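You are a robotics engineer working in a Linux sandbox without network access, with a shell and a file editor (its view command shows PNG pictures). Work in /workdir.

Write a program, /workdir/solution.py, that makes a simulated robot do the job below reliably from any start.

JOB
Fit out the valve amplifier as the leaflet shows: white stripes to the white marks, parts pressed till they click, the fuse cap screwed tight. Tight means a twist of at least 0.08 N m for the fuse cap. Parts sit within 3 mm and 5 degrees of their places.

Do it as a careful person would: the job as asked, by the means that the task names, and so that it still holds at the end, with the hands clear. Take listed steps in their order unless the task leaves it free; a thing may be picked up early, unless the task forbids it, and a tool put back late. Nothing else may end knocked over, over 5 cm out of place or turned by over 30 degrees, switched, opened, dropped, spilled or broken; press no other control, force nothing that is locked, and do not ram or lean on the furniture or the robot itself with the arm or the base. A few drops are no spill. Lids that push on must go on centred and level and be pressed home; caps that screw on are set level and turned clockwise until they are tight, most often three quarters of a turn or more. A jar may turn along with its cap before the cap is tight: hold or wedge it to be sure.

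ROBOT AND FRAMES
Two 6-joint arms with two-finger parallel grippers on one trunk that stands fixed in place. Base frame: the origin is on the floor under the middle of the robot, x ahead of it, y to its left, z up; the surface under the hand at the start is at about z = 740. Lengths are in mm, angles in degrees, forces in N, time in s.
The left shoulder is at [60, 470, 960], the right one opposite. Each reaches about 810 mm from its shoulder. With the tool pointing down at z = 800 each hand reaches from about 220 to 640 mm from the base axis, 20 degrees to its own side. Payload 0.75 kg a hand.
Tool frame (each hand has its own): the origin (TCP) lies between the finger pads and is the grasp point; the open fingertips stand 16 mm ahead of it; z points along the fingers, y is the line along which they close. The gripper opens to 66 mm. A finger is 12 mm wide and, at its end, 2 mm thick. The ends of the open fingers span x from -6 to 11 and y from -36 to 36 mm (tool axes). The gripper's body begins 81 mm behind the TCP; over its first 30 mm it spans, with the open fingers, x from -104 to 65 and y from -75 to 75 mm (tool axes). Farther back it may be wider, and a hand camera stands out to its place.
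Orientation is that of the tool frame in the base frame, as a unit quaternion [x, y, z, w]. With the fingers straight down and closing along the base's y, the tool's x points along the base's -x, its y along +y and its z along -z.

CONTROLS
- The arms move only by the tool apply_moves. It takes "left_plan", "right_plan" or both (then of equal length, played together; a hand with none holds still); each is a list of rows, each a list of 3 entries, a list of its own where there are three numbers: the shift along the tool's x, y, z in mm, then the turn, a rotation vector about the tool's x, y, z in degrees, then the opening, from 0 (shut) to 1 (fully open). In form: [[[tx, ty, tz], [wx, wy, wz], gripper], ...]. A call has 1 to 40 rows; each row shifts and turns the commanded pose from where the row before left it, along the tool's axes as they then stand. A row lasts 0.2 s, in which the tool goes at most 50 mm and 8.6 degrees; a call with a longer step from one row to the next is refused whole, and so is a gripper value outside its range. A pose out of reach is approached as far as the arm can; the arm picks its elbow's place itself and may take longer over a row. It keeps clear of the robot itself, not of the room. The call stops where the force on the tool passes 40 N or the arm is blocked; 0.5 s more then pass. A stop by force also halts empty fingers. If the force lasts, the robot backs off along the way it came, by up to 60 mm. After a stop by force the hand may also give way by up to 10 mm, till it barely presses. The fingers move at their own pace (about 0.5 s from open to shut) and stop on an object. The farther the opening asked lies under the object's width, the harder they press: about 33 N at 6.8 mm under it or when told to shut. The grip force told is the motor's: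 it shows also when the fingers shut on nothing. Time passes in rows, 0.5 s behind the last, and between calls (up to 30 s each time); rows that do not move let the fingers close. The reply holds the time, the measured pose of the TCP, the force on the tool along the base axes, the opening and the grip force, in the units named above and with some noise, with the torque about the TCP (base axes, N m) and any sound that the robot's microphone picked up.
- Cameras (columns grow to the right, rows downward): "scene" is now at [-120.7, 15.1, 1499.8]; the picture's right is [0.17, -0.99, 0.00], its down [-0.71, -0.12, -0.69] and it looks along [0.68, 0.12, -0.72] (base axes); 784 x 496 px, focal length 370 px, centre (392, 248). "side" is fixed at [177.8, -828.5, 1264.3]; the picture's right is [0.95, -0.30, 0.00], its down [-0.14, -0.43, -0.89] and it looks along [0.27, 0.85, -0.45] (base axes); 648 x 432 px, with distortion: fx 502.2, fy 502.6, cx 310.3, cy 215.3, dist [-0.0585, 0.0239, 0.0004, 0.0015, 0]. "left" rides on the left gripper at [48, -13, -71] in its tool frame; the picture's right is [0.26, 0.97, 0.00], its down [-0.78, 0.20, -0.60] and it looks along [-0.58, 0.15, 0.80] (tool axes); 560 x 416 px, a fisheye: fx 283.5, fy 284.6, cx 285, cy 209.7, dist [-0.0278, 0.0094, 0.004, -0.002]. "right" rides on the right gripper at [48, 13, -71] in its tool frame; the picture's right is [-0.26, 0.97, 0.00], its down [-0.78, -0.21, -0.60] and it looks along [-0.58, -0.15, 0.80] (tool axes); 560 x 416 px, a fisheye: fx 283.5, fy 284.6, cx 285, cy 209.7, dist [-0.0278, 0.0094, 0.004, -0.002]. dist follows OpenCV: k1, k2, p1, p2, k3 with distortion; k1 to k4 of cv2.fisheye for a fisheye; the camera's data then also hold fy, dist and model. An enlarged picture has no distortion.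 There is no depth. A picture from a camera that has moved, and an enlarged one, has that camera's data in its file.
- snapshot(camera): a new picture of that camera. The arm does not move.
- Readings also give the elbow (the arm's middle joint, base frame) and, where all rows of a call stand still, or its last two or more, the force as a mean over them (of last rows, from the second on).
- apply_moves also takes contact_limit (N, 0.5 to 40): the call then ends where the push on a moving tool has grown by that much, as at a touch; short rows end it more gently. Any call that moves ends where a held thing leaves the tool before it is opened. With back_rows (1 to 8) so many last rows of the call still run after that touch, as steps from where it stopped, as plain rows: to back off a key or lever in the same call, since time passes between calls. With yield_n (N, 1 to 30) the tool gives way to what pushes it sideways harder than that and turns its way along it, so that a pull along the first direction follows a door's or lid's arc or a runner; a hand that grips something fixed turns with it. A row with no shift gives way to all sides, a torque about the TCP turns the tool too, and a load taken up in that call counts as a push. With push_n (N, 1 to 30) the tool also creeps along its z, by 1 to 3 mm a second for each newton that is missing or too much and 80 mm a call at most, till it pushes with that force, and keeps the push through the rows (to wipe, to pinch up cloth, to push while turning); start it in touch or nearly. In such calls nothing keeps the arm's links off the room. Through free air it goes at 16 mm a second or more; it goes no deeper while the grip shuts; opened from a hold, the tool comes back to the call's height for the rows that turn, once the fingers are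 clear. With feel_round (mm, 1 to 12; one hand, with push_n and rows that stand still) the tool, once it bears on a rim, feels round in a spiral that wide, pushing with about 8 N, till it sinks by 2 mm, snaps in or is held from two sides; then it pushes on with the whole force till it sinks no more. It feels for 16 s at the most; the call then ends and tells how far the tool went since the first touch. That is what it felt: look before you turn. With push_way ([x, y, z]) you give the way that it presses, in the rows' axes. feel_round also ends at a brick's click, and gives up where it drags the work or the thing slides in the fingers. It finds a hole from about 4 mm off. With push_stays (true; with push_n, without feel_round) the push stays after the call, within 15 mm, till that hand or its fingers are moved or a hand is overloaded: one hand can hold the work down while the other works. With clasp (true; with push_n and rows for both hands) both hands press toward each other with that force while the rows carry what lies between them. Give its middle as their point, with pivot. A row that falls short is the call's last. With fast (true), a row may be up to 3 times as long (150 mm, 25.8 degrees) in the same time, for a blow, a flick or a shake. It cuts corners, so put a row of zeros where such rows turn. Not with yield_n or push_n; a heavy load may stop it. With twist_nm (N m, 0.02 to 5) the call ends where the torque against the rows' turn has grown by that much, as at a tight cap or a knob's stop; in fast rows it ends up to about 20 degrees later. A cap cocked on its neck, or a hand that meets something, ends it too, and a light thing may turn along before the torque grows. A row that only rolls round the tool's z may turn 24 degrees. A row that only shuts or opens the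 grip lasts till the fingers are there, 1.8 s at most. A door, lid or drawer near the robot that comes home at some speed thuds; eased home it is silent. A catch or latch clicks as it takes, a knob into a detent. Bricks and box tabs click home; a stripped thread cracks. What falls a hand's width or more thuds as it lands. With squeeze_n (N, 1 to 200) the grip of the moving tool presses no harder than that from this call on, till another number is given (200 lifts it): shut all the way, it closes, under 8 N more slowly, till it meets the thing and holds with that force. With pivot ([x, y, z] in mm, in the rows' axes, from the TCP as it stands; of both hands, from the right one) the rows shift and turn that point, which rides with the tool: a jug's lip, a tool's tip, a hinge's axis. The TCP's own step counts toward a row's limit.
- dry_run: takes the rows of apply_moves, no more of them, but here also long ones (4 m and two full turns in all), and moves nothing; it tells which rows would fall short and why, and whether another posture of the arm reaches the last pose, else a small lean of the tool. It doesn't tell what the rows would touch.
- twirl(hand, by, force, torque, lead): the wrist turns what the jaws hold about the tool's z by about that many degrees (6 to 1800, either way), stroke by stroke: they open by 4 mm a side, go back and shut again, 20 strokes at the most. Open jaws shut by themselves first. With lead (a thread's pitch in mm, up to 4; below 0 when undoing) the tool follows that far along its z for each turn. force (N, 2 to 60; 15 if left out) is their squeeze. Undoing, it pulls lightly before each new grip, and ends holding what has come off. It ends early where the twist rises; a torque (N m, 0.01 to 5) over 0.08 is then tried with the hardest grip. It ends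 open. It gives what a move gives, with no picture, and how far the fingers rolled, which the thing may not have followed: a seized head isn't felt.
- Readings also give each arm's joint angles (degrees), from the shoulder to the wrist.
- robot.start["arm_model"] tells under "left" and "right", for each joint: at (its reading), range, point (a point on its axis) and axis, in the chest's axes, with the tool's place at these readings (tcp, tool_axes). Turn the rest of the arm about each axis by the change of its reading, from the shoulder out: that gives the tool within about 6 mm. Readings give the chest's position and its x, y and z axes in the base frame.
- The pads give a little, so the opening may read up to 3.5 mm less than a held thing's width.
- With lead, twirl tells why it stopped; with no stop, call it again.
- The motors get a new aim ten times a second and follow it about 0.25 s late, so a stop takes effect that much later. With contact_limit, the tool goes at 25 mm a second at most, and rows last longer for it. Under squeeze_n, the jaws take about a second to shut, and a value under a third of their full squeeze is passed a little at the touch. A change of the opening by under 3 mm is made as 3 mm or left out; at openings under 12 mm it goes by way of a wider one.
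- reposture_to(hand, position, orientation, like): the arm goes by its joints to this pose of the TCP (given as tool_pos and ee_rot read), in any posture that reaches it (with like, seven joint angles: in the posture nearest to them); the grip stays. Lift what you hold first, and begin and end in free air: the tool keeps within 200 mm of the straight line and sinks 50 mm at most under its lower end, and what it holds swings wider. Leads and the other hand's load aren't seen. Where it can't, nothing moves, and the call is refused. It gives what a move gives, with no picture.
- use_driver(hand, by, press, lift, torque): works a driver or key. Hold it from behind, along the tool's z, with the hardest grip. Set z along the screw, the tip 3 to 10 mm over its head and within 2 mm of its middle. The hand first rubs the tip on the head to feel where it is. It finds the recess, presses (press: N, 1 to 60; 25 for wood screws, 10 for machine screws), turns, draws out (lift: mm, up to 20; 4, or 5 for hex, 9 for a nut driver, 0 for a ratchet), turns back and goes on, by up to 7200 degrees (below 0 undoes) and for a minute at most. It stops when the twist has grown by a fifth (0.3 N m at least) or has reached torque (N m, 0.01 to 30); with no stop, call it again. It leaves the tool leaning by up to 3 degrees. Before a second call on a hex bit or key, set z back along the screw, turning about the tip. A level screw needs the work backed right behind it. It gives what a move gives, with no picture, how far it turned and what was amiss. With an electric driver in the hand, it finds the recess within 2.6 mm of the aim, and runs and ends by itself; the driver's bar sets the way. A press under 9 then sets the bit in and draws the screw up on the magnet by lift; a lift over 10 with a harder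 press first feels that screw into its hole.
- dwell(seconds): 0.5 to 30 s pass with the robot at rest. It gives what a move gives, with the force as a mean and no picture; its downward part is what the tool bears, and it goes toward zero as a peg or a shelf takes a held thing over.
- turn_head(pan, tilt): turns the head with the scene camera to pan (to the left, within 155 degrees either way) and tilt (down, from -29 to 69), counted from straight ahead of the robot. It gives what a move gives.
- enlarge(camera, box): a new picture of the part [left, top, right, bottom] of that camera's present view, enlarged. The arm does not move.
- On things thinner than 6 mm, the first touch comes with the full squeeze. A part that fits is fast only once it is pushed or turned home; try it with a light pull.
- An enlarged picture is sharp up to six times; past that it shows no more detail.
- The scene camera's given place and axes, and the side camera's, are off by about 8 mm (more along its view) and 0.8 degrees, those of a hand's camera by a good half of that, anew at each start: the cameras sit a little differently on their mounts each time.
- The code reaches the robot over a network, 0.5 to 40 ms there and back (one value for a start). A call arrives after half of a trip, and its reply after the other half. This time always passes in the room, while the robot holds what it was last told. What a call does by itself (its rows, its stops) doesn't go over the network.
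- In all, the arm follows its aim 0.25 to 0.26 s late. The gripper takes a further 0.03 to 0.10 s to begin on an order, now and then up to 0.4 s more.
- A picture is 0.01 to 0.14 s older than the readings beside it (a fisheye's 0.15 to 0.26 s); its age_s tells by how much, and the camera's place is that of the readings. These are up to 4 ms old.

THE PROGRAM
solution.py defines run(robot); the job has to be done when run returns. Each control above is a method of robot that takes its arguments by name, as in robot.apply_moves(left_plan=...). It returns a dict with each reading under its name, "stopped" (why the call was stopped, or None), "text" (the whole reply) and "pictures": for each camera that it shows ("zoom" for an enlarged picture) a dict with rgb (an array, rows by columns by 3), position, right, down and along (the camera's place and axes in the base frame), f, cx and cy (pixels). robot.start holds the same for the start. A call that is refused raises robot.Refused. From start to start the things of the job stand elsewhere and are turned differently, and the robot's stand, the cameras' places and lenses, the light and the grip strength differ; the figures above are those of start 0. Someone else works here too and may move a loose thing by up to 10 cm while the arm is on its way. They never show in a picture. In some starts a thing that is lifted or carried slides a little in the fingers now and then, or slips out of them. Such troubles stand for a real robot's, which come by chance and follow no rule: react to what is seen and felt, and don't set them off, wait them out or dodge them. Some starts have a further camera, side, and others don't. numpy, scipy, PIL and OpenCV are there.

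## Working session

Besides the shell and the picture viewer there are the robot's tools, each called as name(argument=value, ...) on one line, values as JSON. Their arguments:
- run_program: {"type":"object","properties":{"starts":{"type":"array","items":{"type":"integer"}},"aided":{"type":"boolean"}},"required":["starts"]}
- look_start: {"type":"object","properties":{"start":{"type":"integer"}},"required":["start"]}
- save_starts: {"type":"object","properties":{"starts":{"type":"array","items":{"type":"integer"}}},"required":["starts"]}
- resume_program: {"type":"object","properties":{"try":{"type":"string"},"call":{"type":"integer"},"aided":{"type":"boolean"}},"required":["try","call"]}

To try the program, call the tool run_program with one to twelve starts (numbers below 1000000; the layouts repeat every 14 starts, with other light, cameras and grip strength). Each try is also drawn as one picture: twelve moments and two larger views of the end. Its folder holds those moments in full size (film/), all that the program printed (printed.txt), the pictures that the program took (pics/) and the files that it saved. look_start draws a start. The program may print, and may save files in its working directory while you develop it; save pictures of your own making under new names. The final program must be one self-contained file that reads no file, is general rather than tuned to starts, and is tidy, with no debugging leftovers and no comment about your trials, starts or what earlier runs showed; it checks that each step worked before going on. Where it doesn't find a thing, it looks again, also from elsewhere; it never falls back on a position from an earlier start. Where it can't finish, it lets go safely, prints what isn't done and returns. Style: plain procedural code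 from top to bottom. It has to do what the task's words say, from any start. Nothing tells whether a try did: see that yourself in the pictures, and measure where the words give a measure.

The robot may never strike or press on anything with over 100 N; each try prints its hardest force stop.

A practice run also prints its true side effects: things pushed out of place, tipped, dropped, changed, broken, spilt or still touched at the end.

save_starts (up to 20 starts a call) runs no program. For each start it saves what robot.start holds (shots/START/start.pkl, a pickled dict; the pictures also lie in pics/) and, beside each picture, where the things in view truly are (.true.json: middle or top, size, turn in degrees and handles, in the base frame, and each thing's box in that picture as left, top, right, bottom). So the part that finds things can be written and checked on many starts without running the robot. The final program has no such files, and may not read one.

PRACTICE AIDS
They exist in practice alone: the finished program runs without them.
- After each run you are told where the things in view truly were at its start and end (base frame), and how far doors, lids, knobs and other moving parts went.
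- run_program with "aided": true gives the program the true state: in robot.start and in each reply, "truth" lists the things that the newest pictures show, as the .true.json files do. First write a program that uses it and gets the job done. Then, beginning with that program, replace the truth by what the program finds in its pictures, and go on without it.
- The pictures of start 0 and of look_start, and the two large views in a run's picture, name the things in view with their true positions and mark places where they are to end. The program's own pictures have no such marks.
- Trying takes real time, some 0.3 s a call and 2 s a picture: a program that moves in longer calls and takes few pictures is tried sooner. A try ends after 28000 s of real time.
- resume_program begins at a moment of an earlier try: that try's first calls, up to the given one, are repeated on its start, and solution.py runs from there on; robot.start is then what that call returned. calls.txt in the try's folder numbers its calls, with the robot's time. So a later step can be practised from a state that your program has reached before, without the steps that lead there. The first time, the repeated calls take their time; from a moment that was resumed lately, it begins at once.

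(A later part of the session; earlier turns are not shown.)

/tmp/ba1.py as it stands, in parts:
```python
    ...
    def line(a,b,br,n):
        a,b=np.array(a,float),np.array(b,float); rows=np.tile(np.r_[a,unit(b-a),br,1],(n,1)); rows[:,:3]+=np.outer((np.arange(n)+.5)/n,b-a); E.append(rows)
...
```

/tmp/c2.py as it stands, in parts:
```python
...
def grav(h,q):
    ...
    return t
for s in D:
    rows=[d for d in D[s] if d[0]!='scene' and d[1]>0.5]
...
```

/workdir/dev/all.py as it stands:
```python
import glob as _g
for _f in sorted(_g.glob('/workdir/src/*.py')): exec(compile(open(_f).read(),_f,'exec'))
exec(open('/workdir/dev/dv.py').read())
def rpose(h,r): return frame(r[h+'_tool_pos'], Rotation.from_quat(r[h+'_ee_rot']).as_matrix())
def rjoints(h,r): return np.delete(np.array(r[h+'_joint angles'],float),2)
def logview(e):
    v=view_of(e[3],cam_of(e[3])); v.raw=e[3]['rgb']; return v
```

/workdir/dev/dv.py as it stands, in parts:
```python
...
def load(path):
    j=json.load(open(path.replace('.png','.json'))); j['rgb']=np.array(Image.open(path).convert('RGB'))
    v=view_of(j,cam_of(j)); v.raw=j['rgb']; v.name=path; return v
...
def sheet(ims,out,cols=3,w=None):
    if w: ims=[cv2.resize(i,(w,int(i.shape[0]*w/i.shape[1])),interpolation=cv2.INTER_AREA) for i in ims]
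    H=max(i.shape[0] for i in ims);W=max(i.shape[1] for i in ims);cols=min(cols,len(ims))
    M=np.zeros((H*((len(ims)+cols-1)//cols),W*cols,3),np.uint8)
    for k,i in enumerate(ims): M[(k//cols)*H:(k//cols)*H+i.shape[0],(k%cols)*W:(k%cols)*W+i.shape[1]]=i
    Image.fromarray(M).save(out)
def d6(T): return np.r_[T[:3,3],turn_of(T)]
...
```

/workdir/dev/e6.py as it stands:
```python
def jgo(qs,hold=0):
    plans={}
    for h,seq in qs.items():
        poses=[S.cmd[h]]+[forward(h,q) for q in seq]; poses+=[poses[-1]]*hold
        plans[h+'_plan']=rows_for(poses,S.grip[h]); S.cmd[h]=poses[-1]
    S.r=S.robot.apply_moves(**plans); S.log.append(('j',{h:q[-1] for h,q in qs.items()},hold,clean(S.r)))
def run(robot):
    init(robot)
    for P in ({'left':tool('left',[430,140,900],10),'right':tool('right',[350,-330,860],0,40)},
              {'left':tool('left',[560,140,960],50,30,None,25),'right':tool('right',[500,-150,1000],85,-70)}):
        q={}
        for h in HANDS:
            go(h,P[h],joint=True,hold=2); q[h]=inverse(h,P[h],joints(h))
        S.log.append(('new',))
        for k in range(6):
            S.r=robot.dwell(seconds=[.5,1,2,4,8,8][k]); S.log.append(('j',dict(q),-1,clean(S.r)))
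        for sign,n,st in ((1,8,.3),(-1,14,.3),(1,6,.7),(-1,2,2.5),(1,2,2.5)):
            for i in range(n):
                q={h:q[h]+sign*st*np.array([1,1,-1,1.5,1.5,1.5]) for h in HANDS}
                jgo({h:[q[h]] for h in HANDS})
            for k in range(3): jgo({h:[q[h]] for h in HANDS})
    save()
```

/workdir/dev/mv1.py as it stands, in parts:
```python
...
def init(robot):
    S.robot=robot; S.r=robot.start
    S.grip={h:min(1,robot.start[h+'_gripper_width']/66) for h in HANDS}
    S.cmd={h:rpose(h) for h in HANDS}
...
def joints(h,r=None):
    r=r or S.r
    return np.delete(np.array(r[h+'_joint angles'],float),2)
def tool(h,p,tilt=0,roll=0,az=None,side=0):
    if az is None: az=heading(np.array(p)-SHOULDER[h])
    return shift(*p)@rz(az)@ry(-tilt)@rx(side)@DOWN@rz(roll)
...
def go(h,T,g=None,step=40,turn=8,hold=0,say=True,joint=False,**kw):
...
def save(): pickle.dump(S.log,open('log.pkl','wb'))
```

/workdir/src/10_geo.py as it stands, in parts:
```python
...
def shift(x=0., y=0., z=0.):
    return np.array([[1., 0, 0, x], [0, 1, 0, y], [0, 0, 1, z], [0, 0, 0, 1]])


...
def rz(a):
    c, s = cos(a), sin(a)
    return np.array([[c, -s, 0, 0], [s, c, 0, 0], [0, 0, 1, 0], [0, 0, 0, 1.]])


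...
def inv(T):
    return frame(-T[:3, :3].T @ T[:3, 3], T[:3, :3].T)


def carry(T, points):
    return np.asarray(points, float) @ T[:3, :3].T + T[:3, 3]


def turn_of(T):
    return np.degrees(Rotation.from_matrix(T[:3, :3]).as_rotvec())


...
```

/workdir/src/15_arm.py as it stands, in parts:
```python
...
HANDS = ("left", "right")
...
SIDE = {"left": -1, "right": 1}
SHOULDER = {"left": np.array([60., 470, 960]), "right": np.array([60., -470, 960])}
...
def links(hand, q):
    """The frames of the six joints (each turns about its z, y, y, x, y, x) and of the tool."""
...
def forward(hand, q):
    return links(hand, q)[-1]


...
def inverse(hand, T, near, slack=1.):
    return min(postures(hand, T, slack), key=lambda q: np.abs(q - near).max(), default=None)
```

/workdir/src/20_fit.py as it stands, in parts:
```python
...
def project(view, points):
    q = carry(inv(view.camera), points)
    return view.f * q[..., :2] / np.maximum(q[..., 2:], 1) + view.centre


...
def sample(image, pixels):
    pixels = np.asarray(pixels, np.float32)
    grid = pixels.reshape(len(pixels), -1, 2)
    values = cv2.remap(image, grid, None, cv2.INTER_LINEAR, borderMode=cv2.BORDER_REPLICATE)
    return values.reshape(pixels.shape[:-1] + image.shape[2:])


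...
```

```bash
cd /workdir; python -c "import matplotlib; print(matplotlib.__version__)"; cat >> dev/dv.py <<'E'
def plot(series,w=460,h=230,title='',lim=None):
    im=np.full((h,w,3),255,np.uint8); cols=[(0,0,200),(200,0,0),(0,140,0),(180,120,0),(150,0,150),(0,140,140)]
    xs=np.concatenate([s[0] for s in series]); ys=np.concatenate([s[1] for s in series])
    x0,x1=xs.min(),xs.max(); y0,y1=lim or (ys.min(),ys.max())
    f=lambda x,y:(int(30+(x-x0)/(x1-x0+1e-9)*(w-40)),int(h-10-(y-y0)/(y1-y0+1e-9)*(h-25)))
    st=10**np.floor(np.log10((y1-y0)/2+1e-9)); st*= 2 if (y1-y0)/st>10 else 1
    for y in np.arange(np.ceil(y0/st),np.floor(y1/st)+1)*st:
        cv2.line(im,f(x0,y),f(x1,y),(120,120,120) if abs(y)<1e-9 else (220,220,220)); cv2.putText(im,'%g'%round(y,3),(0,f(x0,y)[1]+3),0,.33,(0,0,0))
    for s,c in zip(series,cols*3):
        p=[f(x,y) for x,y in zip(*s[:2])]
        if len(s)<3: cv2.polylines(im,[np.array(p)],False,c,1,cv2.LINE_AA)
        for a in p: cv2.circle(im,a,1,c,-1)
    cv2.putText(im,title,(40,11),0,.4,(0,0,0)); return im
E
cat > /tmp/j1.py <<'E'
exec(open('dev/all.py').read())
ims=[[] for j in range(6)]
for s in (0,8):
    log=pickle.load(open(f'runs/008_start{s}/log.pkl','rb'))
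    E=[e for e in log if e[0]=='j']
    for j in range(6):
        ser=[]
        for h in HANDS:
            d=np.array([rjoints(h,e[3])-e[1][h] for e in E]); ser.append((np.arange(len(E)),d[:,j]))
        ims[j].append(plot(ser,700,200,f'start {s} joint {j} q-cmd',(-2.2,2.2)))
sheet(sum(ims,[]),'view/a.png',2)
E
python /tmp/j1.py
```

```text
Traceback (most recent call last):
  File "<string>", line 1, in <module>
    import matplotlib; print(matplotlib.__version__)
    ^^^^^^^^^^^^^^^^^
ModuleNotFoundError: No module named 'matplotlib'
```

View /workdir/view/a.png

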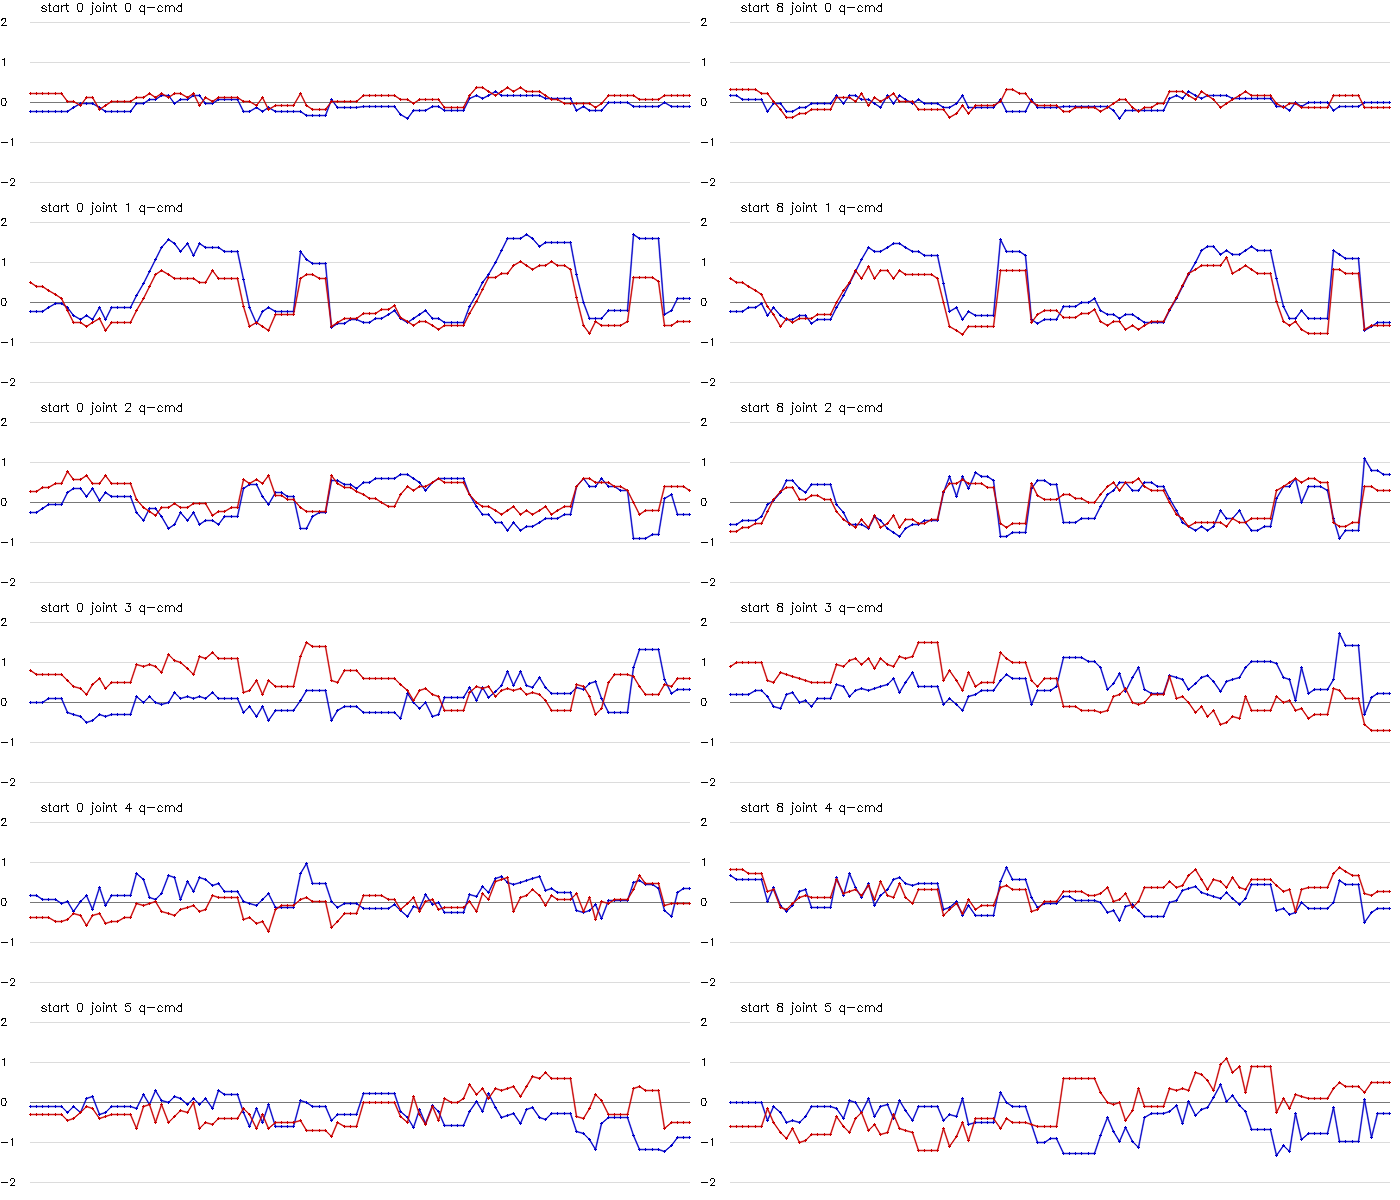

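```bash
cd /workdir; python - <<'E'
s=open('dev/e6.py').read()
s=s[:s.index('def run')]+'''def run(robot):
    init(robot)
    P={'left':tool('left',[430,140,900],10),'right':tool('right',[400,-200,860],0,40)}
    q={}
    for h in HANDS:
        go(h,P[h],joint=True,hold=2); q[h]=inverse(h,P[h],joints(h))
    w=np.array([1,1,-1,1.5,1.5,1.5])
    def step(d,n=1,hold=0):
        seq={h:[q[h]+d*w*(i+1)/n for i in range(n)] for h in HANDS}
        for h in HANDS: q[h]=seq[h][-1]
        jgo(seq,hold)
    step(-2); step(2)
    for i in range(30): step(.05)
    for i in range(4): step(-3,3,2); step(3,3,2)
    for i in range(4): step(-3,15,2); step(3,15,2)
    for i in range(12): step(.3,8,0)
    save()
'''
open('dev/e7.py','w').write(s)
E
cat src/10_geo.py src/15_arm.py dev/mv1.py dev/e7.py > solution.py
```

```text
(no output)
```

run_program(starts=[8])

```text
start 8: the program ran to its end; ended at 96 s after 62 calls; force stops 0; side effects: none; picture: runs/009_start8/film.png
truly, at the start (base frame, mm): amplifier chassis middle [554.0, 2.0, 789.0], turned -92.0 degrees; fuse middle [571.0, -241.0, 764.0], turned -93.0 degrees; transformer cover middle [635.0, -258.0, 776.0], turned 0.0 degrees; large valve middle [685.0, 419.0, 767.0], turned -173.0 degrees; large valve middle [704.0, 244.0, 768.0], turned 89.0 degrees; brown-based valve middle [583.0, 318.0, 763.0], turned -138.0 degrees; small valve middle [523.0, 264.0, 758.0], turned 150.0 degrees; small valve middle [532.0, 308.0, 758.0], turned 120.0 degrees; valve screen middle [354.0, 454.0, 758.0], turned 78.0 degrees; valve screen middle [327.0, 277.0, 758.0], turned -107.0 degrees; capacitor middle [699.0, -253.0, 763.0], turned -65.0 degrees; capacitor middle [530.0, -413.0, 763.0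], turned -141.0 degrees; grey knob middle [338.0, -143.0, 749.0], turned 88.0 degrees; black knob middle [463.0, -303.0, 757.0], turned -67.0 degrees; grey knob middle [356.0, -362.0, 749.0], turned 101.0 degrees; fuse cap middle [538.0, -308.0, 760.0], turned -87.0 degrees
truly, at the end (base frame, mm): amplifier chassis middle [554.0, 2.0, 789.0], turned -92.0 degrees; fuse middle [571.0, -241.0, 764.0], turned -93.0 degrees; transformer cover middle [635.0, -258.0, 776.0], turned 0.0 degrees; large valve middle [685.0, 419.0, 767.0], turned -173.0 degrees; large valve middle [704.0, 244.0, 768.0], turned 89.0 degrees; brown-based valve middle [583.0, 318.0, 763.0], turned -138.0 degrees; small valve middle [523.0, 264.0, 758.0], turned 150.0 degrees; small valve middle [532.0, 308.0, 758.0], turned 120.0 degrees; valve screen middle [354.0, 454.0, 758.0], turned 78.0 degrees; valve screen middle [327.0, 277.0, 758.0], turned -107.0 degrees; capacitor middle [699.0, -253.0, 763.0], turned -65.0 degrees; capacitor middle [530.0, -413.0, 763.0], turned -141.0 degrees; grey knob middle [338.0, -143.0, 749.0], turned 88.0 degrees; black knob middle [463.0, -303.0, 757.0], turned -67.0 degrees; grey knob middle [356.0, -362.0, 749.0], turned 101.0 degrees; fuse cap middle [538.0, -308.0, 760.0], turned -87.0 degrees
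 left [430. 140. 900.] err [ 0.1 -2.3  6.1] dq [ 0.17 -0.23 -0.85  0.2   0.77  0.  ] F [2.3, -2.4, 4.0] w 65.9 t 2.1 
 right [ 400. -200.  860.] err [-0.2  0.2 -3.3] dq [-0.15  0.72 -0.47  0.4   0.45 -0.5 ] F [8.5, 8.1, -2.9] w 65.9 t 4.2
```

```bash
cd /workdir; cat >> dev/dv.py <<'E'
def fineq(h,r):
    q=rjoints(h,r); q0=q.copy()
    f=lambda q:np.r_[(forward(h,q)[:3,3]-r[h+'_tool_pos'])/.1,(links(h,q)[2][:3,3]-r[h+'_elbow'])/.15,(q-q0)/.04,turn_of(inv(rpose(h,r))@forward(h,q))/.06]
    J=np.array([(f(q+e*.01)-f(q))/.01 for e in np.eye(6)]).T
    return q-np.linalg.lstsq(J,f(q),rcond=None)[0]
E
cat > /tmp/j2.py <<'E'
exec(open('dev/all.py').read())
ims=[]
log=pickle.load(open(f'runs/009_start8/log.pkl','rb'))
E=[e for e in log if e[0]=='j']
for j in range(6):
    ims.append(plot([(np.arange(31),np.array([fineq(h,e[3])[j] for e in E[1:32]])-E[1][1][h][j]) for h in HANDS],700,200,f'joint {j} q tiny steps'))
    ims.append(plot([(np.arange(len(E)-32),np.array([fineq(h,e[3])[j]-e[1][h][j] for e in E[32:]])) for h in HANDS],700,200,f'joint {j} q-cmd'))
sheet(ims,'view/a.png',2)
E
python /tmp/j2.py
```

```text
(no output)
```

View /workdir/view/a.png

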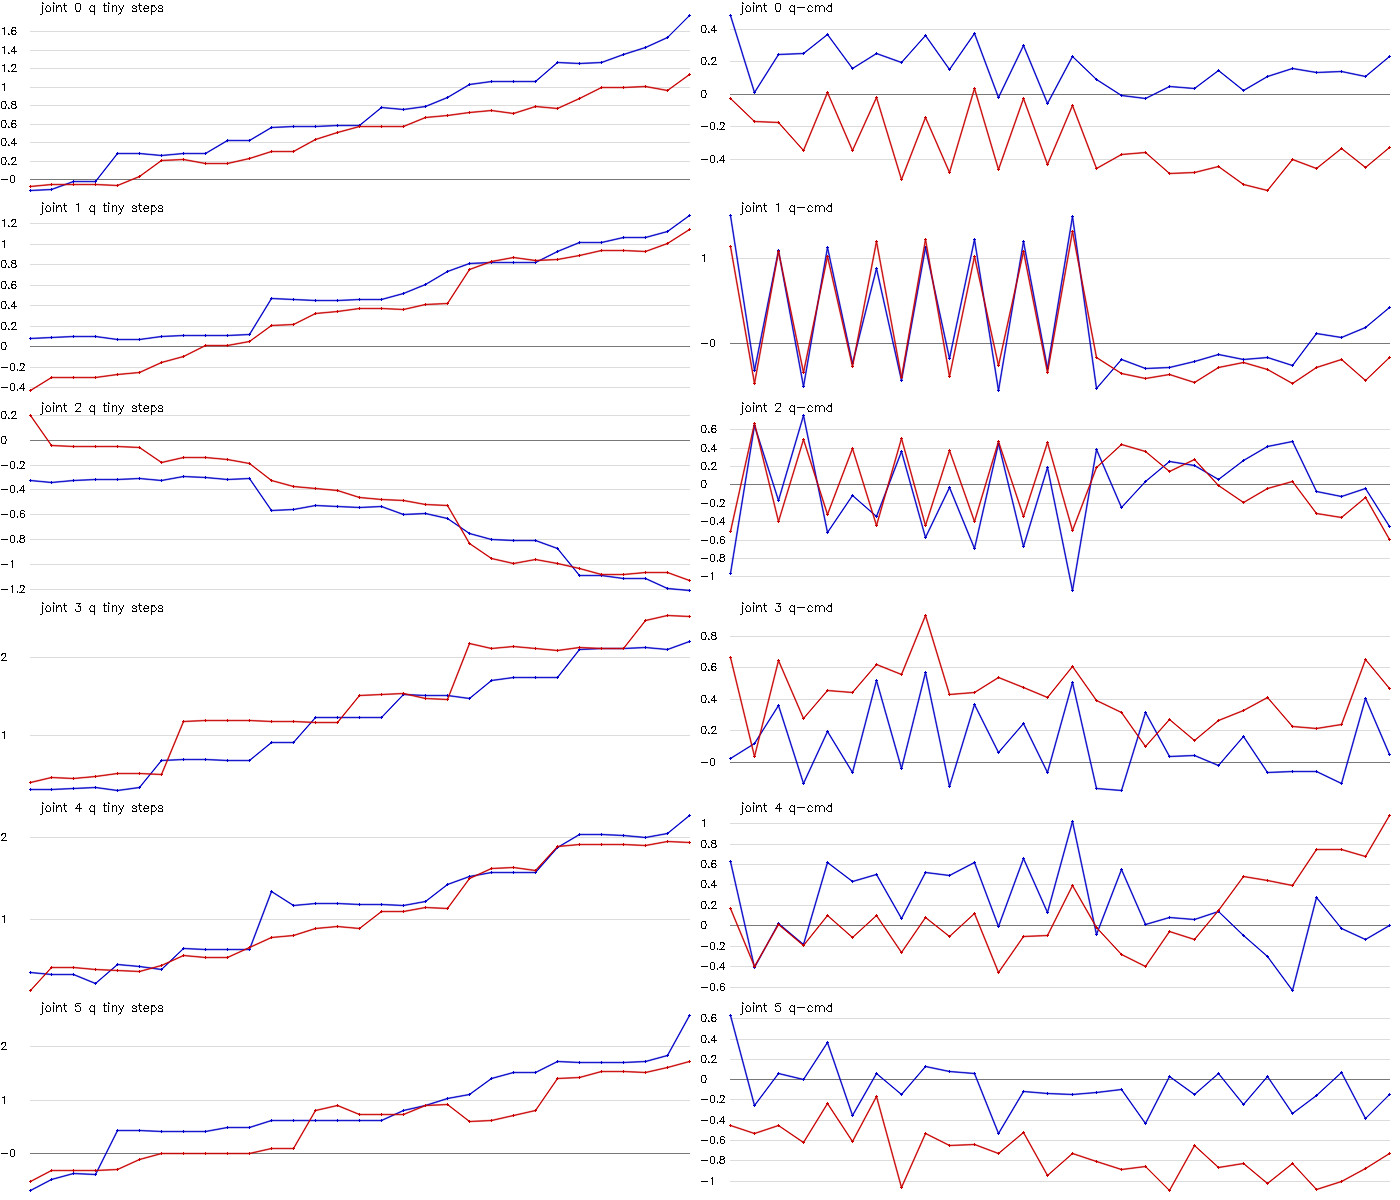

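```bash
cd /workdir; ls runs/009_start8; cat > /tmp/j3.py <<'E'
exec(open('dev/all.py').read())
ims=[]
log=pickle.load(open(f'runs/009_start8/log.pkl','rb'))
E=[e for e in log if e[0]=='j']
print(E[5][3]['text'])
for j in range(6):
    ims.append(plot([(np.arange(len(E)),np.array([d6(inv(forward(h,e[1][h]))@forward(h,fineq(h,e[3])))[j] for e in E])) for h in HANDS],700,250,f'tool err {j}'))
sheet(ims,'view/a.png',2)
for h in HANDS:
    print(d6(inv(forward(h,E[5][1][h]))@forward(h,E[6][1][h])),d6(inv(forward(h,E[-2][1][h]))@forward(h,E[-1][1][h]))/8*10)
E
python /tmp/j3.py
```

```text
calls.txt
film
film.png
log.pkl
pics
printed.txt
solution.py
time: 8.7
left_tool_pos: [427.9, 137.5, 900.8]
left_ee_rot: [0.352, 0.932, -0.033, 0.079]
left_wrist_force: [-3.8, 3.6, 0.7]
left_wrist_torque: [-0.2, -0.12, 0.01]
left_gripper_width: 65.9
left_grasp_force: 0.0
left_joint angles: [42.0, 25.3, 0.0, 85.8, 0.3, 59.1, 0.4]
left_elbow: [194.9, 348.1, 1206.0]
right_tool_pos: [399.0, -199.5, 862.1]
right_ee_rot: [0.014, 1.0, 0.003, -0.003]
right_wrist_force: [-3.1, -2.8, 1.1]
right_wrist_torque: [-0.16, 0.08, 0.04]
right_gripper_width: 65.9
right_grasp_force: 0.1
right_joint angles: [38.4, 23.4, 0.0, 96.5, 0.5, 60.2, 39.7]
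right_elbow: [196.0, -362.0, 1212.2]
left joints allow a turn about the tool's z of: [170.0, -170.0]
right joints allow a turn about the tool's z of: [130.0, -210.0]
chest position: [-0.0, 0.0, 960.0]
chest axes: [[1.0, 0.0, 0.0], [0.0, 1.0, 0.0], [0.0, 0.0, 1.0]]
head pan, tilt: [-1.2, 55.4]
[ 0.08 -0.66  0.19  0.07  0.08 -0.06] [ 1.46 -4.74  1.74  0.45  0.67 -0.42]
[ 0.43  0.43  0.15 -0.    0.1   0.06] [3.73 2.67 1.41 0.13 0.75 0.41]
```

View /workdir/view/a.png

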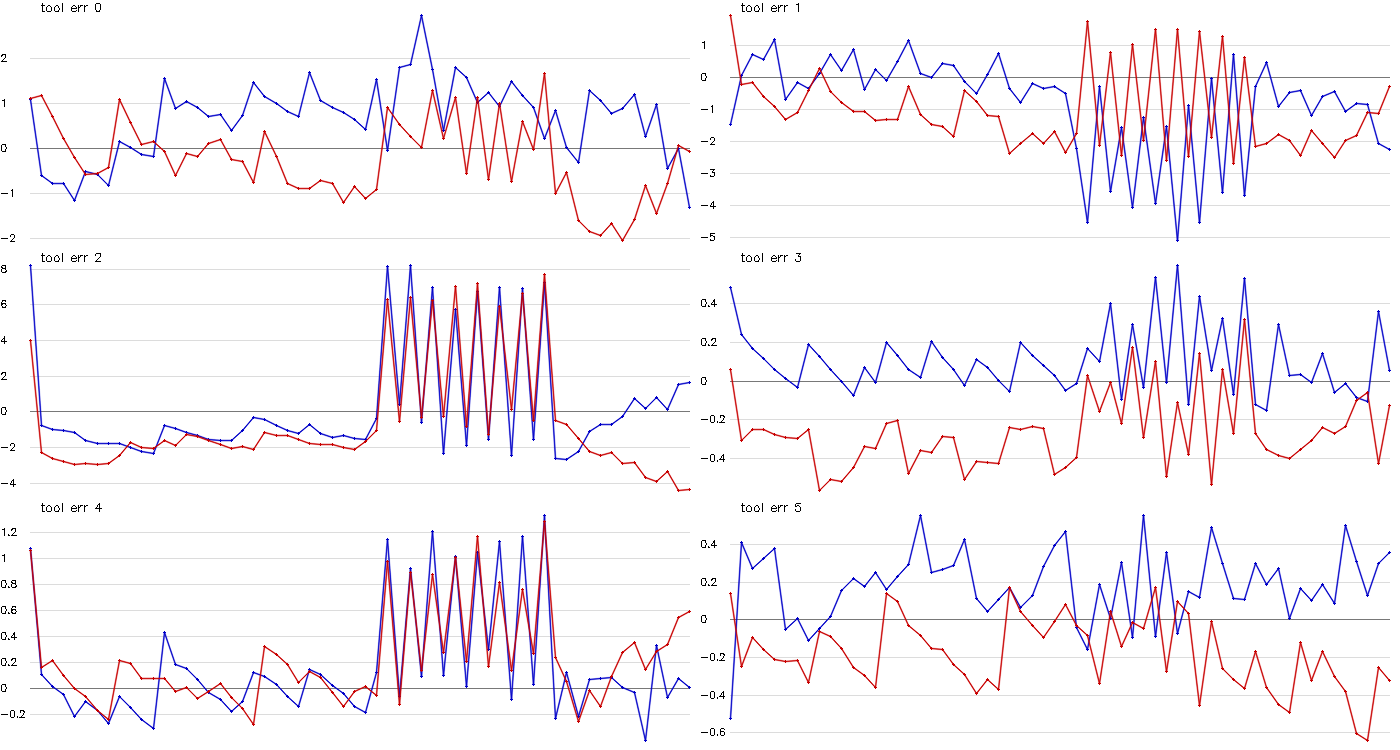

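```bash
cd /workdir; cat > /tmp/j4.py <<'E'
exec(open('dev/all.py').read())
AX=[2,1,1,0,1,0]
def jac(h,q):
    L=links(h,q); p=L[-1][:3,3]
    ax=np.array([L[j][:3,AX[j]]*(SIDE[h] if j in(0,3,5) else 1) for j in range(6)])
    return np.hstack([np.cross(ax,p-np.array([l[:3,3] for l in L[:6]]))/1000,ax])
ims=[[] for j in range(6)]
for s in (0,8):
    log=pickle.load(open(f'runs/008_start{s}/log.pkl','rb'))
    E=[e for e in log if e[0]=='j']
    for j in range(6):
        ser=[]
        for h in HANDS:
          for part in (E[:53],E[53:]):
            d=np.array([fineq(h,e[3])-e[1][h] for e in part])
            t=np.array([jac(h,rjoints(h,e[3]))@np.r_[e[3][h+'_wrist_force'],e[3][h+'_wrist_torque']] for e in part])
            ser.append((d[:,j],t[:,j],1)); k=np.polyfit(t[:,j],d[:,j],1)
            print(s,j,h,'deg/Nm %.3f off %.2f res %.3f'%(*k,np.std(d[:,j]-np.polyval(k,t[:,j]))),'tau range',t[:,j].min().round(2),t[:,j].max().round(2))
        ims[j].append(plot(ser,700,200,f'start {s} joint {j} tau vs q-cmd'))
sheet(sum(ims,[]),'view/a.png',2)
E
python /tmp/j4.py
```

```text
0 0 left deg/Nm 0.079 off -0.11 res 0.152 tau range -0.43 0.48
0 0 left deg/Nm 0.089 off -0.05 res 0.121 tau range -1.78 2.48
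0 0 right deg/Nm -0.139 off 0.06 res 0.112 tau range -0.43 0.34
0 0 right deg/Nm 0.161 off 0.14 res 0.114 tau range -0.89 0.67
0 1 left deg/Nm 0.053 off 0.33 res 0.740 tau range -1.55 1.39
0 1 left deg/Nm 0.746 off 0.11 res 0.365 tau range -1.09 2.3
0 1 right deg/Nm -0.383 off 0.13 res 0.514 tau range -0.48 0.63
0 1 right deg/Nm 0.320 off -0.08 res 0.170 tau range -1.75 3.07
0 2 left deg/Nm 0.119 off -0.06 res 0.170 tau range -3.4 3.08
0 2 left deg/Nm 0.235 off -0.07 res 0.359 tau range -2.41 2.58
0 2 right deg/Nm 0.132 off 0.22 res 0.198 tau range -2.56 2.54
0 2 right deg/Nm 0.411 off 0.03 res 0.184 tau range -1.51 1.58
0 3 left deg/Nm 0.913 off -0.03 res 0.186 tau range -0.32 0.23
0 3 left deg/Nm -0.804 off 0.30 res 0.415 tau range -0.25 0.39
0 3 right deg/Nm 1.587 off 0.78 res 0.250 tau range -0.33 0.29
0 3 right deg/Nm -0.882 off 0.28 res 0.281 tau range -0.21 0.13
0 4 left deg/Nm -0.119 off 0.18 res 0.205 tau range -2.24 1.81
0 4 left deg/Nm -0.190 off 0.13 res 0.198 tau range -1.81 1.44
0 4 right deg/Nm -0.124 off -0.27 res 0.185 tau range -1.51 1.21
0 4 right deg/Nm 0.255 off 0.05 res 0.182 tau range -0.45 1.02
0 5 left deg/Nm 2.455 off -0.11 res 0.190 tau range -0.09 0.09
0 5 left deg/Nm 0.392 off -0.43 res 0.414 tau range -0.11 0.12
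0 5 right deg/Nm 0.301 off -0.39 res 0.190 tau range -0.09 0.1
0 5 right deg/Nm 3.944 off 0.11 res 0.236 tau range -0.12 0.12
8 0 left deg/Nm 0.051 off -0.04 res 0.123 tau range -0.42 0.61
8 0 left deg/Nm 0.082 off -0.04 res 0.120 tau range -1.91 1.7
8 0 right deg/Nm 0.111 off -0.01 res 0.200 tau range -0.44 0.51
8 0 right deg/Nm 0.289 off 0.03 res 0.128 tau range -0.6 0.61
8 1 left deg/Nm -0.339 off 0.39 res 0.730 tau range -1.18 1.53
8 1 left deg/Nm 0.622 off 0.13 res 0.442 tau range -1.39 2.1
8 1 right deg/Nm -1.382 off 0.49 res 0.424 tau range -0.41 0.77
8 1 right deg/Nm 0.345 off -0.13 res 0.177 tau range -1.82 3.37
8 2 left deg/Nm 0.174 off -0.12 res 0.240 tau range -3.72 4.0
8 2 left deg/Nm 0.243 off -0.10 res 0.264 tau range -2.37 2.7
8 2 right deg/Nm 0.167 off -0.13 res 0.166 tau range -3.27 3.08
8 2 right deg/Nm 0.482 off -0.18 res 0.238 tau range -1.08 1.79
8 3 left deg/Nm 0.830 off 0.29 res 0.200 tau range -0.28 0.25
8 3 left deg/Nm -0.775 off 0.70 res 0.369 tau range -0.42 0.48
8 3 right deg/Nm 1.491 off 0.89 res 0.204 tau range -0.36 0.31
8 3 right deg/Nm 0.410 off -0.12 res 0.294 tau range -0.17 0.18
8 4 left deg/Nm -0.125 off 0.20 res 0.267 tau range -2.38 2.14
8 4 left deg/Nm -0.180 off 0.02 res 0.163 tau range -1.78 1.66
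8 4 right deg/Nm -0.144 off 0.16 res 0.239 tau range -1.81 1.43
8 4 right deg/Nm 0.303 off 0.32 res 0.144 tau range -0.45 1.0
8 5 left deg/Nm 2.955 off -0.22 res 0.243 tau range -0.08 0.1
8 5 left deg/Nm 2.973 off -0.65 res 0.412 tau range -0.11 0.12
8 5 right deg/Nm -0.264 off -0.65 res 0.237 tau range -0.09 0.09
8 5 right deg/Nm 3.777 off 0.39 res 0.261 tau range -0.1 0.09
```

View /workdir/view/a.png

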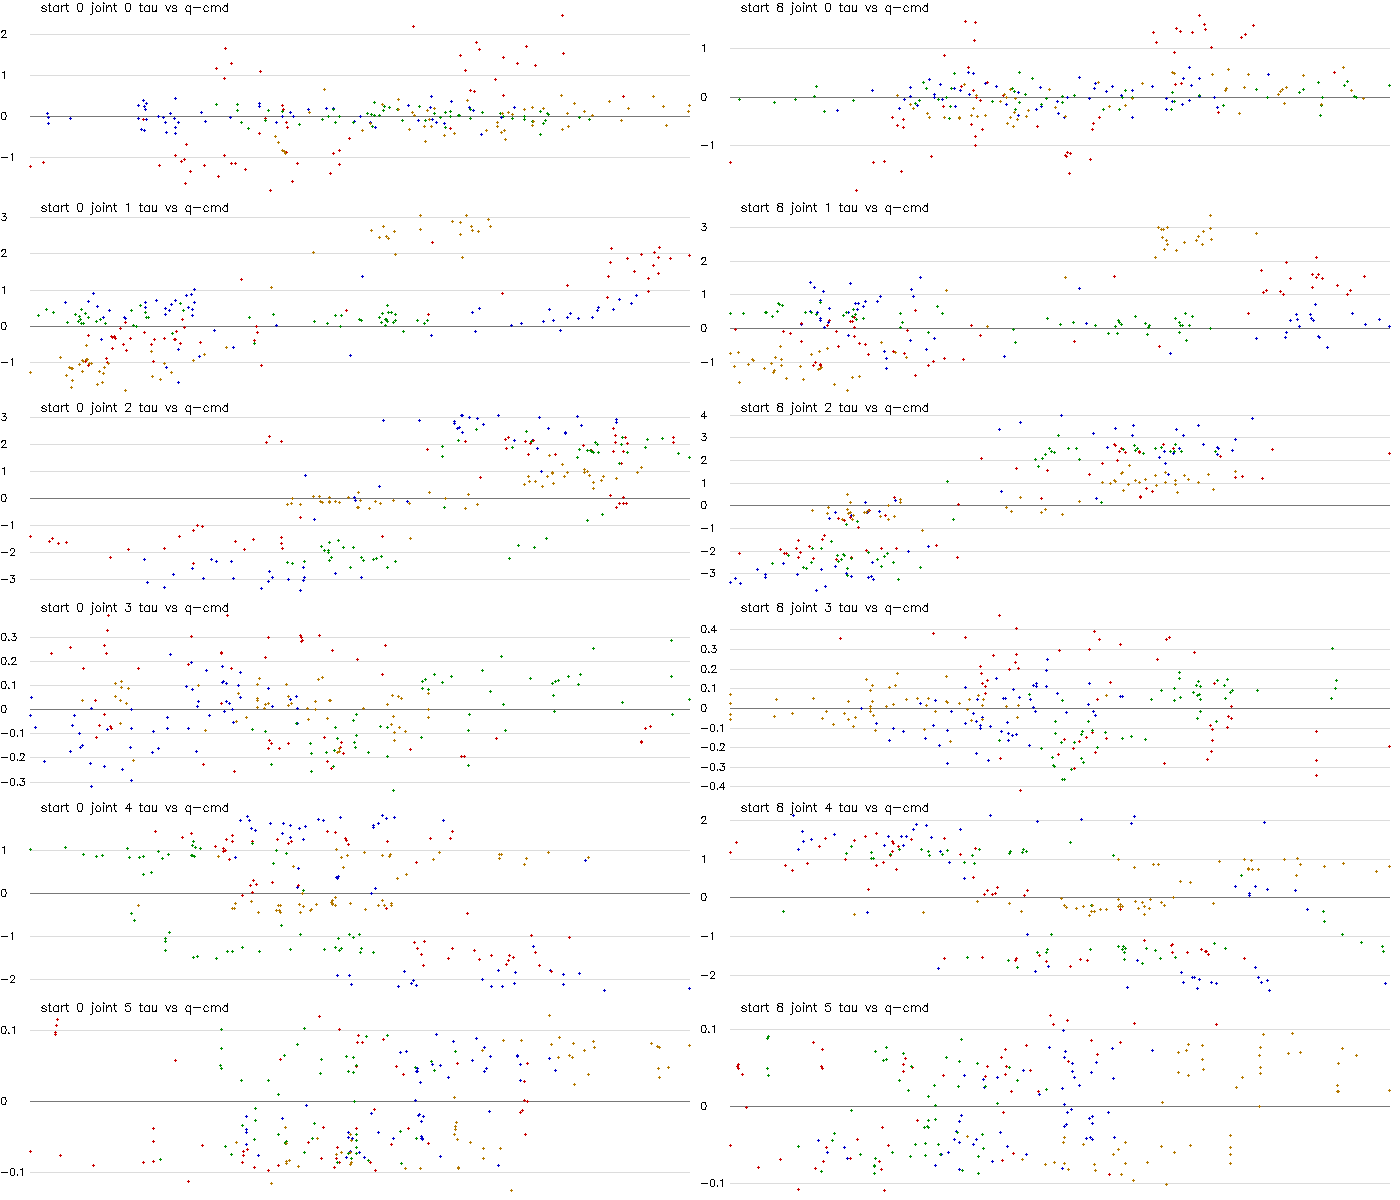

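```bash
cd /workdir; cat > /tmp/j5.py <<'E'
exec(open('dev/all.py').read())
AX=[2,1,1,0,1,0]
def jac(h,q):
    L=links(h,q); p=L[-1][:3,3]
    ax=np.array([L[j][:3,AX[j]]*(SIDE[h] if j in(0,3,5) else 1) for j in range(6)])
    return np.hstack([np.cross(ax,p-np.array([l[:3,3] for l in L[:6]]))/1000,ax])
D=[]
for s in (0,8):
    log=pickle.load(open(f'runs/008_start{s}/log.pkl','rb'))
    E=[e for e in log if e[0]=='j']
    for h in HANDS:
        for part in (E[:53],E[53:]):
            D.append((h,[rjoints(h,e[3]) for e in part],np.array([fineq(h,e[3])-e[1][h] for e in part]),np.array([np.r_[e[3][h+'_wrist_force'],e[3][h+'_wrist_torque']] for e in part])))
def test(name,A):
    rows=[];ys=[]
    for h,q,d,w in D:
        M=np.array([A(jac(h,qq))*dd for qq,dd in zip(q,d)])
        rows.append(M-M.mean(0)); ys.append(w-w.mean(0))
    M=np.concatenate(rows); y=np.concatenate(ys); out=[]
    for sl in (slice(0,3),slice(3,6)):
        k=np.linalg.lstsq(M[:,sl].reshape(-1,6),y[:,sl].ravel(),rcond=None)[0]; out.append((k,(y[:,sl]-M[:,sl]@k).std().round(3),y[:,sl].std().round(3)))
    print(name,out)
test('inv',lambda J:np.linalg.inv(J))
test('sep',lambda J:np.vstack([np.linalg.pinv(J[:,:3]),np.linalg.pinv(J[:,3:])]))
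for lam in (.02,.05,.1):
  for sc in (1,.3,.1):
    S=np.diag([1,1,1,sc,sc,sc]); test(f'dls {lam} {sc}',lambda J:S@np.linalg.solve((J@S).T@(J@S)+lam**2*np.eye(6),(J@S).T))
E
python /tmp/j5.py
```

```text
inv [(array([ 0.79,  2.38,  1.35,  0.08,  0.54, -0.63]), np.float64(1.71), np.float64(4.884)), (array([ 0.02,  0.04,  0.22,  0.01,  0.14, -0.02]), np.float64(0.089), np.float64(0.121))]
sep [(array([ 1.12,  1.58,  3.94,  2.92, -0.41,  0.  ]), np.float64(2.488), np.float64(4.884)), (array([-0.12,  0.29, -0.06,  0.11,  0.82,  0.1 ]), np.float64(0.086), np.float64(0.121))]
dls 0.02 1 [(array([ 0.79,  2.39,  1.39,  0.1 ,  0.54, -0.65]), np.float64(1.71), np.float64(4.884)), (array([ 0.02,  0.04,  0.23,  0.01,  0.14, -0.02]), np.float64(0.089), np.float64(0.121))]
dls 0.02 0.3 [(array([ 0.81,  2.4 ,  1.41,  0.12,  0.56, -0.68]), np.float64(1.71), np.float64(4.884)), (array([ 0.02,  0.04,  0.24,  0.01,  0.14, -0.02]), np.float64(0.089), np.float64(0.121))]
dls 0.02 0.1 [(array([ 0.9 ,  2.41,  1.55,  0.21,  0.77, -0.88]), np.float64(1.723), np.float64(4.884)), (array([-0.01,  0.02,  0.32,  0.02,  0.13, -0.02]), np.float64(0.088), np.float64(0.121))]
dls 0.05 1 [(array([ 0.82,  2.46,  1.63,  0.23,  0.56, -0.75]), np.float64(1.716), np.float64(4.884)), (array([-0.  ,  0.02,  0.32,  0.01,  0.12, -0.02]), np.float64(0.088), np.float64(0.121))]
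dls 0.05 0.3 [(array([ 0.89,  2.47,  1.72,  0.29,  0.7 , -0.89]), np.float64(1.728), np.float64(4.884)), (array([-0.02,  0.01,  0.37,  0.02,  0.12, -0.02]), np.float64(0.088), np.float64(0.121))]
dls 0.05 0.1 [(array([ 1.12,  2.51,  2.34,  0.94,  1.73, -1.54]), np.float64(1.856), np.float64(4.884)), (array([-0.2 , -0.03,  0.71,  0.1 ,  0.14,  0.02]), np.float64(0.085), np.float64(0.121))]
dls 0.1 1 [(array([ 0.92,  2.68,  2.42,  0.62,  0.62, -1.01]), np.float64(1.772), np.float64(4.884)), (array([-0.12, -0.04,  0.59,  0.05,  0.09, -0.02]), np.float64(0.086), np.float64(0.121))]
dls 0.1 0.3 [(array([ 1.08,  2.73,  2.67,  0.83,  1.17, -1.32]), np.float64(1.824), np.float64(4.884)), (array([-0.21, -0.05,  0.73,  0.08,  0.12, -0.  ]), np.float64(0.086), np.float64(0.121))]
dls 0.1 0.1 [(array([ 1.35,  2.42,  4.16,  1.95,  2.01, -2.05]), np.float64(2.124), np.float64(4.884)), (array([-0.49,  0.02,  1.63,  0.28,  0.44,  0.21]), np.float64(0.085), np.float64(0.121))]
```

```bash
cd /workdir; cat > /tmp/j6.py <<'E'
exec(open('dev/all.py').read())
src=open('/tmp/c2.py').read(); exec(src[src.index('AX='):src.index('for s in D')])
D=[]
for s in (0,8,12):
    log=pickle.load(open(f'runs/007_start{s}/log.pkl','rb')); last={}
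    for e in log:
        if e[0]=='go':
            h=e[1]; q=fineq(h,e[3]); c=inverse(h,e[2],q)
            if h in last: D.append((s,h,q,q-c,np.where(abs(c-last[h])>2,np.sign(c-last[h]),0),grav(h,q)))
            last[h]=c
for s in (0,8):
    log=pickle.load(open(f'runs/008_start{s}/log.pkl','rb')); E=[e for e in log if e[0]=='j']
    for h in HANDS:
        for i in list(range(40,47))+[13,27,30,35,36]:
          for o in (0,53):
            if i+o>=len(E): continue
            e=E[i+o]; q=fineq(h,e[3]); c=e[1][h]; d=c-E[i+o-1][1][h]
            if abs(d).max()>0: D.append((s,h,q,q-c,np.sign(d),grav(h,q)))
ims=[]
for j in range(6):
    R=[d for d in D if d[4][j]]
    e=np.array([d[3][j] for d in R]); sg=np.array([d[4][j] for d in R]); g=np.array([d[5][j] for d in R])
    A=np.column_stack([np.ones(len(R)),g,-sg,-sg*abs(g)]); k=np.linalg.lstsq(A,e,rcond=None)[0]
    print(j,len(R),np.round(k,3).tolist(),'res',(e-A@k).std().round(3),'g range',g.min().round(2),g.max().round(2),[ (e-A@k)[[d[0]==s and d[1]==h for d in R]].mean().round(2).item() for s in (0,8,12) for h in HANDS])
    ims.append(plot([(g[sg==x],e[sg==x],1) for x in (1,-1)],700,250,f'joint {j} err vs gravity'))
sheet(ims,'view/a.png',2)
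E
python /tmp/j6.py
```

```text
0 140 [-0.03, 0.0, 0.042, 0.0] res 0.163 g range 0.0 0.0 [-0.0, 0.03, -0.03, -0.02, 0.1, -0.05]
1 140 [-0.719, 0.185, 0.398, 0.069] res 0.209 g range 2.19 8.47 [0.1, -0.11, 0.06, -0.11, 0.25, -0.07]
2 137 [0.748, -0.268, 0.304, 0.034] res 0.31 g range 2.41 3.36 [-0.05, 0.14, -0.02, 0.01, -0.12, -0.03]
3 134 [0.317, 0.305, 0.221, -0.417] res 0.376 g range -0.29 0.34 [-0.16, 0.01, 0.18, 0.1, -0.22, -0.03]
4 137 [0.081, 0.476, 0.245, -0.243] res 0.267 g range -0.18 0.59 [0.08, -0.19, -0.03, 0.04, 0.08, 0.12]
5 140 [-0.224, -0.122, 0.1, 3.692] res 0.393 g range -0.05 0.03 [-0.03, 0.13, -0.15, -0.04, 0.14, 0.05]
```

View /workdir/view/a.png

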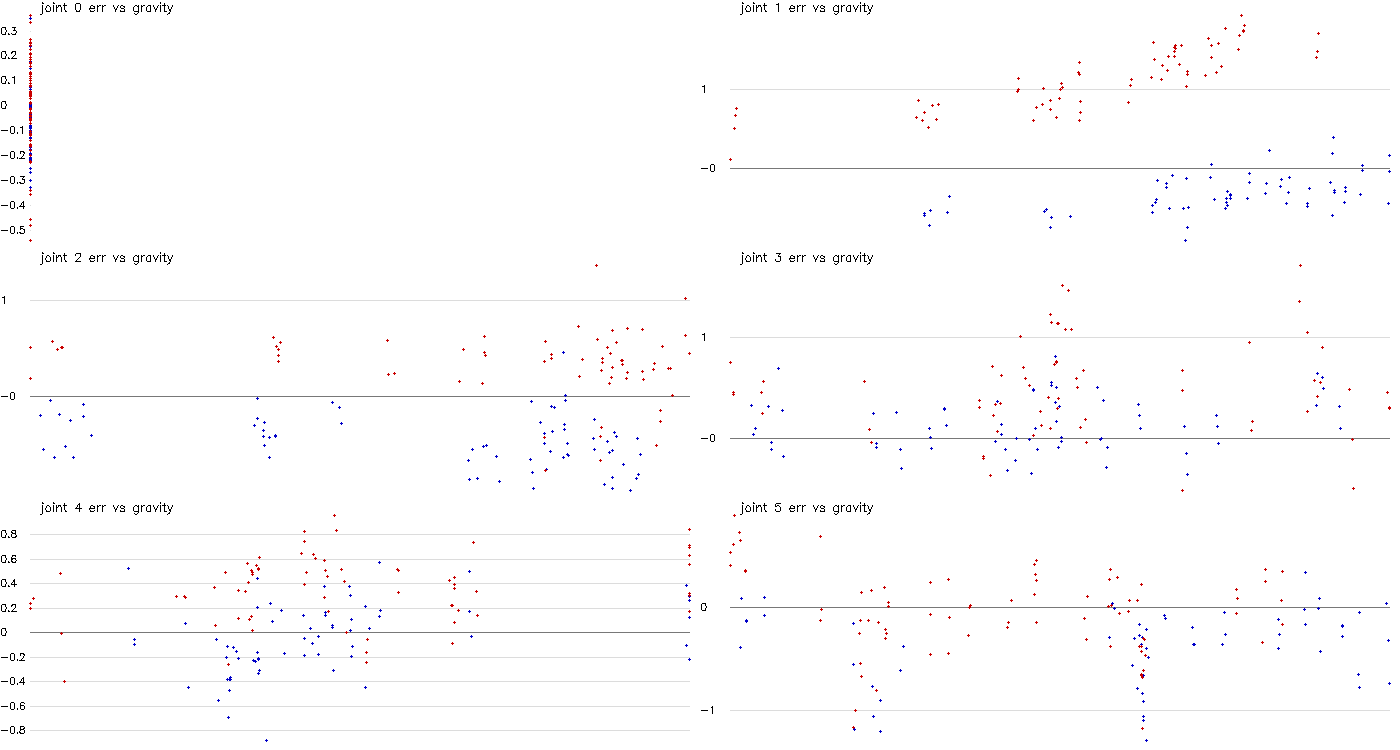

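```bash
cd /workdir; cat > /tmp/t1.py <<'E'
exec(open('dev/all.py').read())
ims=[]
for s in range(14):
    v=load(f'shots/{s}/pics/000_scene.png'); k=2.3
    xs=np.arange(900,180,-k); ys=np.arange(600,-500,-k)
    P=np.stack([np.repeat(xs[:,None],len(ys),1),np.repeat(ys[None],len(xs),0),np.full((len(xs),len(ys)),745.)],-1)
    im=sample(v.raw,project(v,P)).copy()
    f=lambda p:(int((600-p[1])/k),int((900-p[0])/k))
    for t in json.load(open(f'shots/{s}/pics/000_scene.true.json'))['things']:
        if 'chassis' in t['name']:
            C=shift(*t['centre'])@rz(t['yaw']); cv2.polylines(im,[np.array([f(p) for p in carry(C,[(-152,-100,0),(152,-100,0),(152,100,0),(-152,100,0)])])],True,(255,255,0),1); cv2.circle(im,f(carry(C,[-105,52,0])),4,(255,255,0),-1)
        else: cv2.circle(im,f(t['centre']),3,(255,0,255),-1)
    for h in HANDS: cv2.circle(im,f(SHOULDER[h]),int(595/k),(0,255,255),1)
    for x in (300,400,500,600,700,800): cv2.putText(im,str(x),(0,f((x,0))[1]+3),0,.3,(255,255,255))
    cv2.line(im,f((200,0)),f((900,0)),(255,255,255),1); cv2.putText(im,str(s),(30,15),0,.6,(255,255,0),2); ims.append(im)
sheet(ims,'view/a.png',3)
E
python /tmp/t1.py
```

```text
(no output)
```

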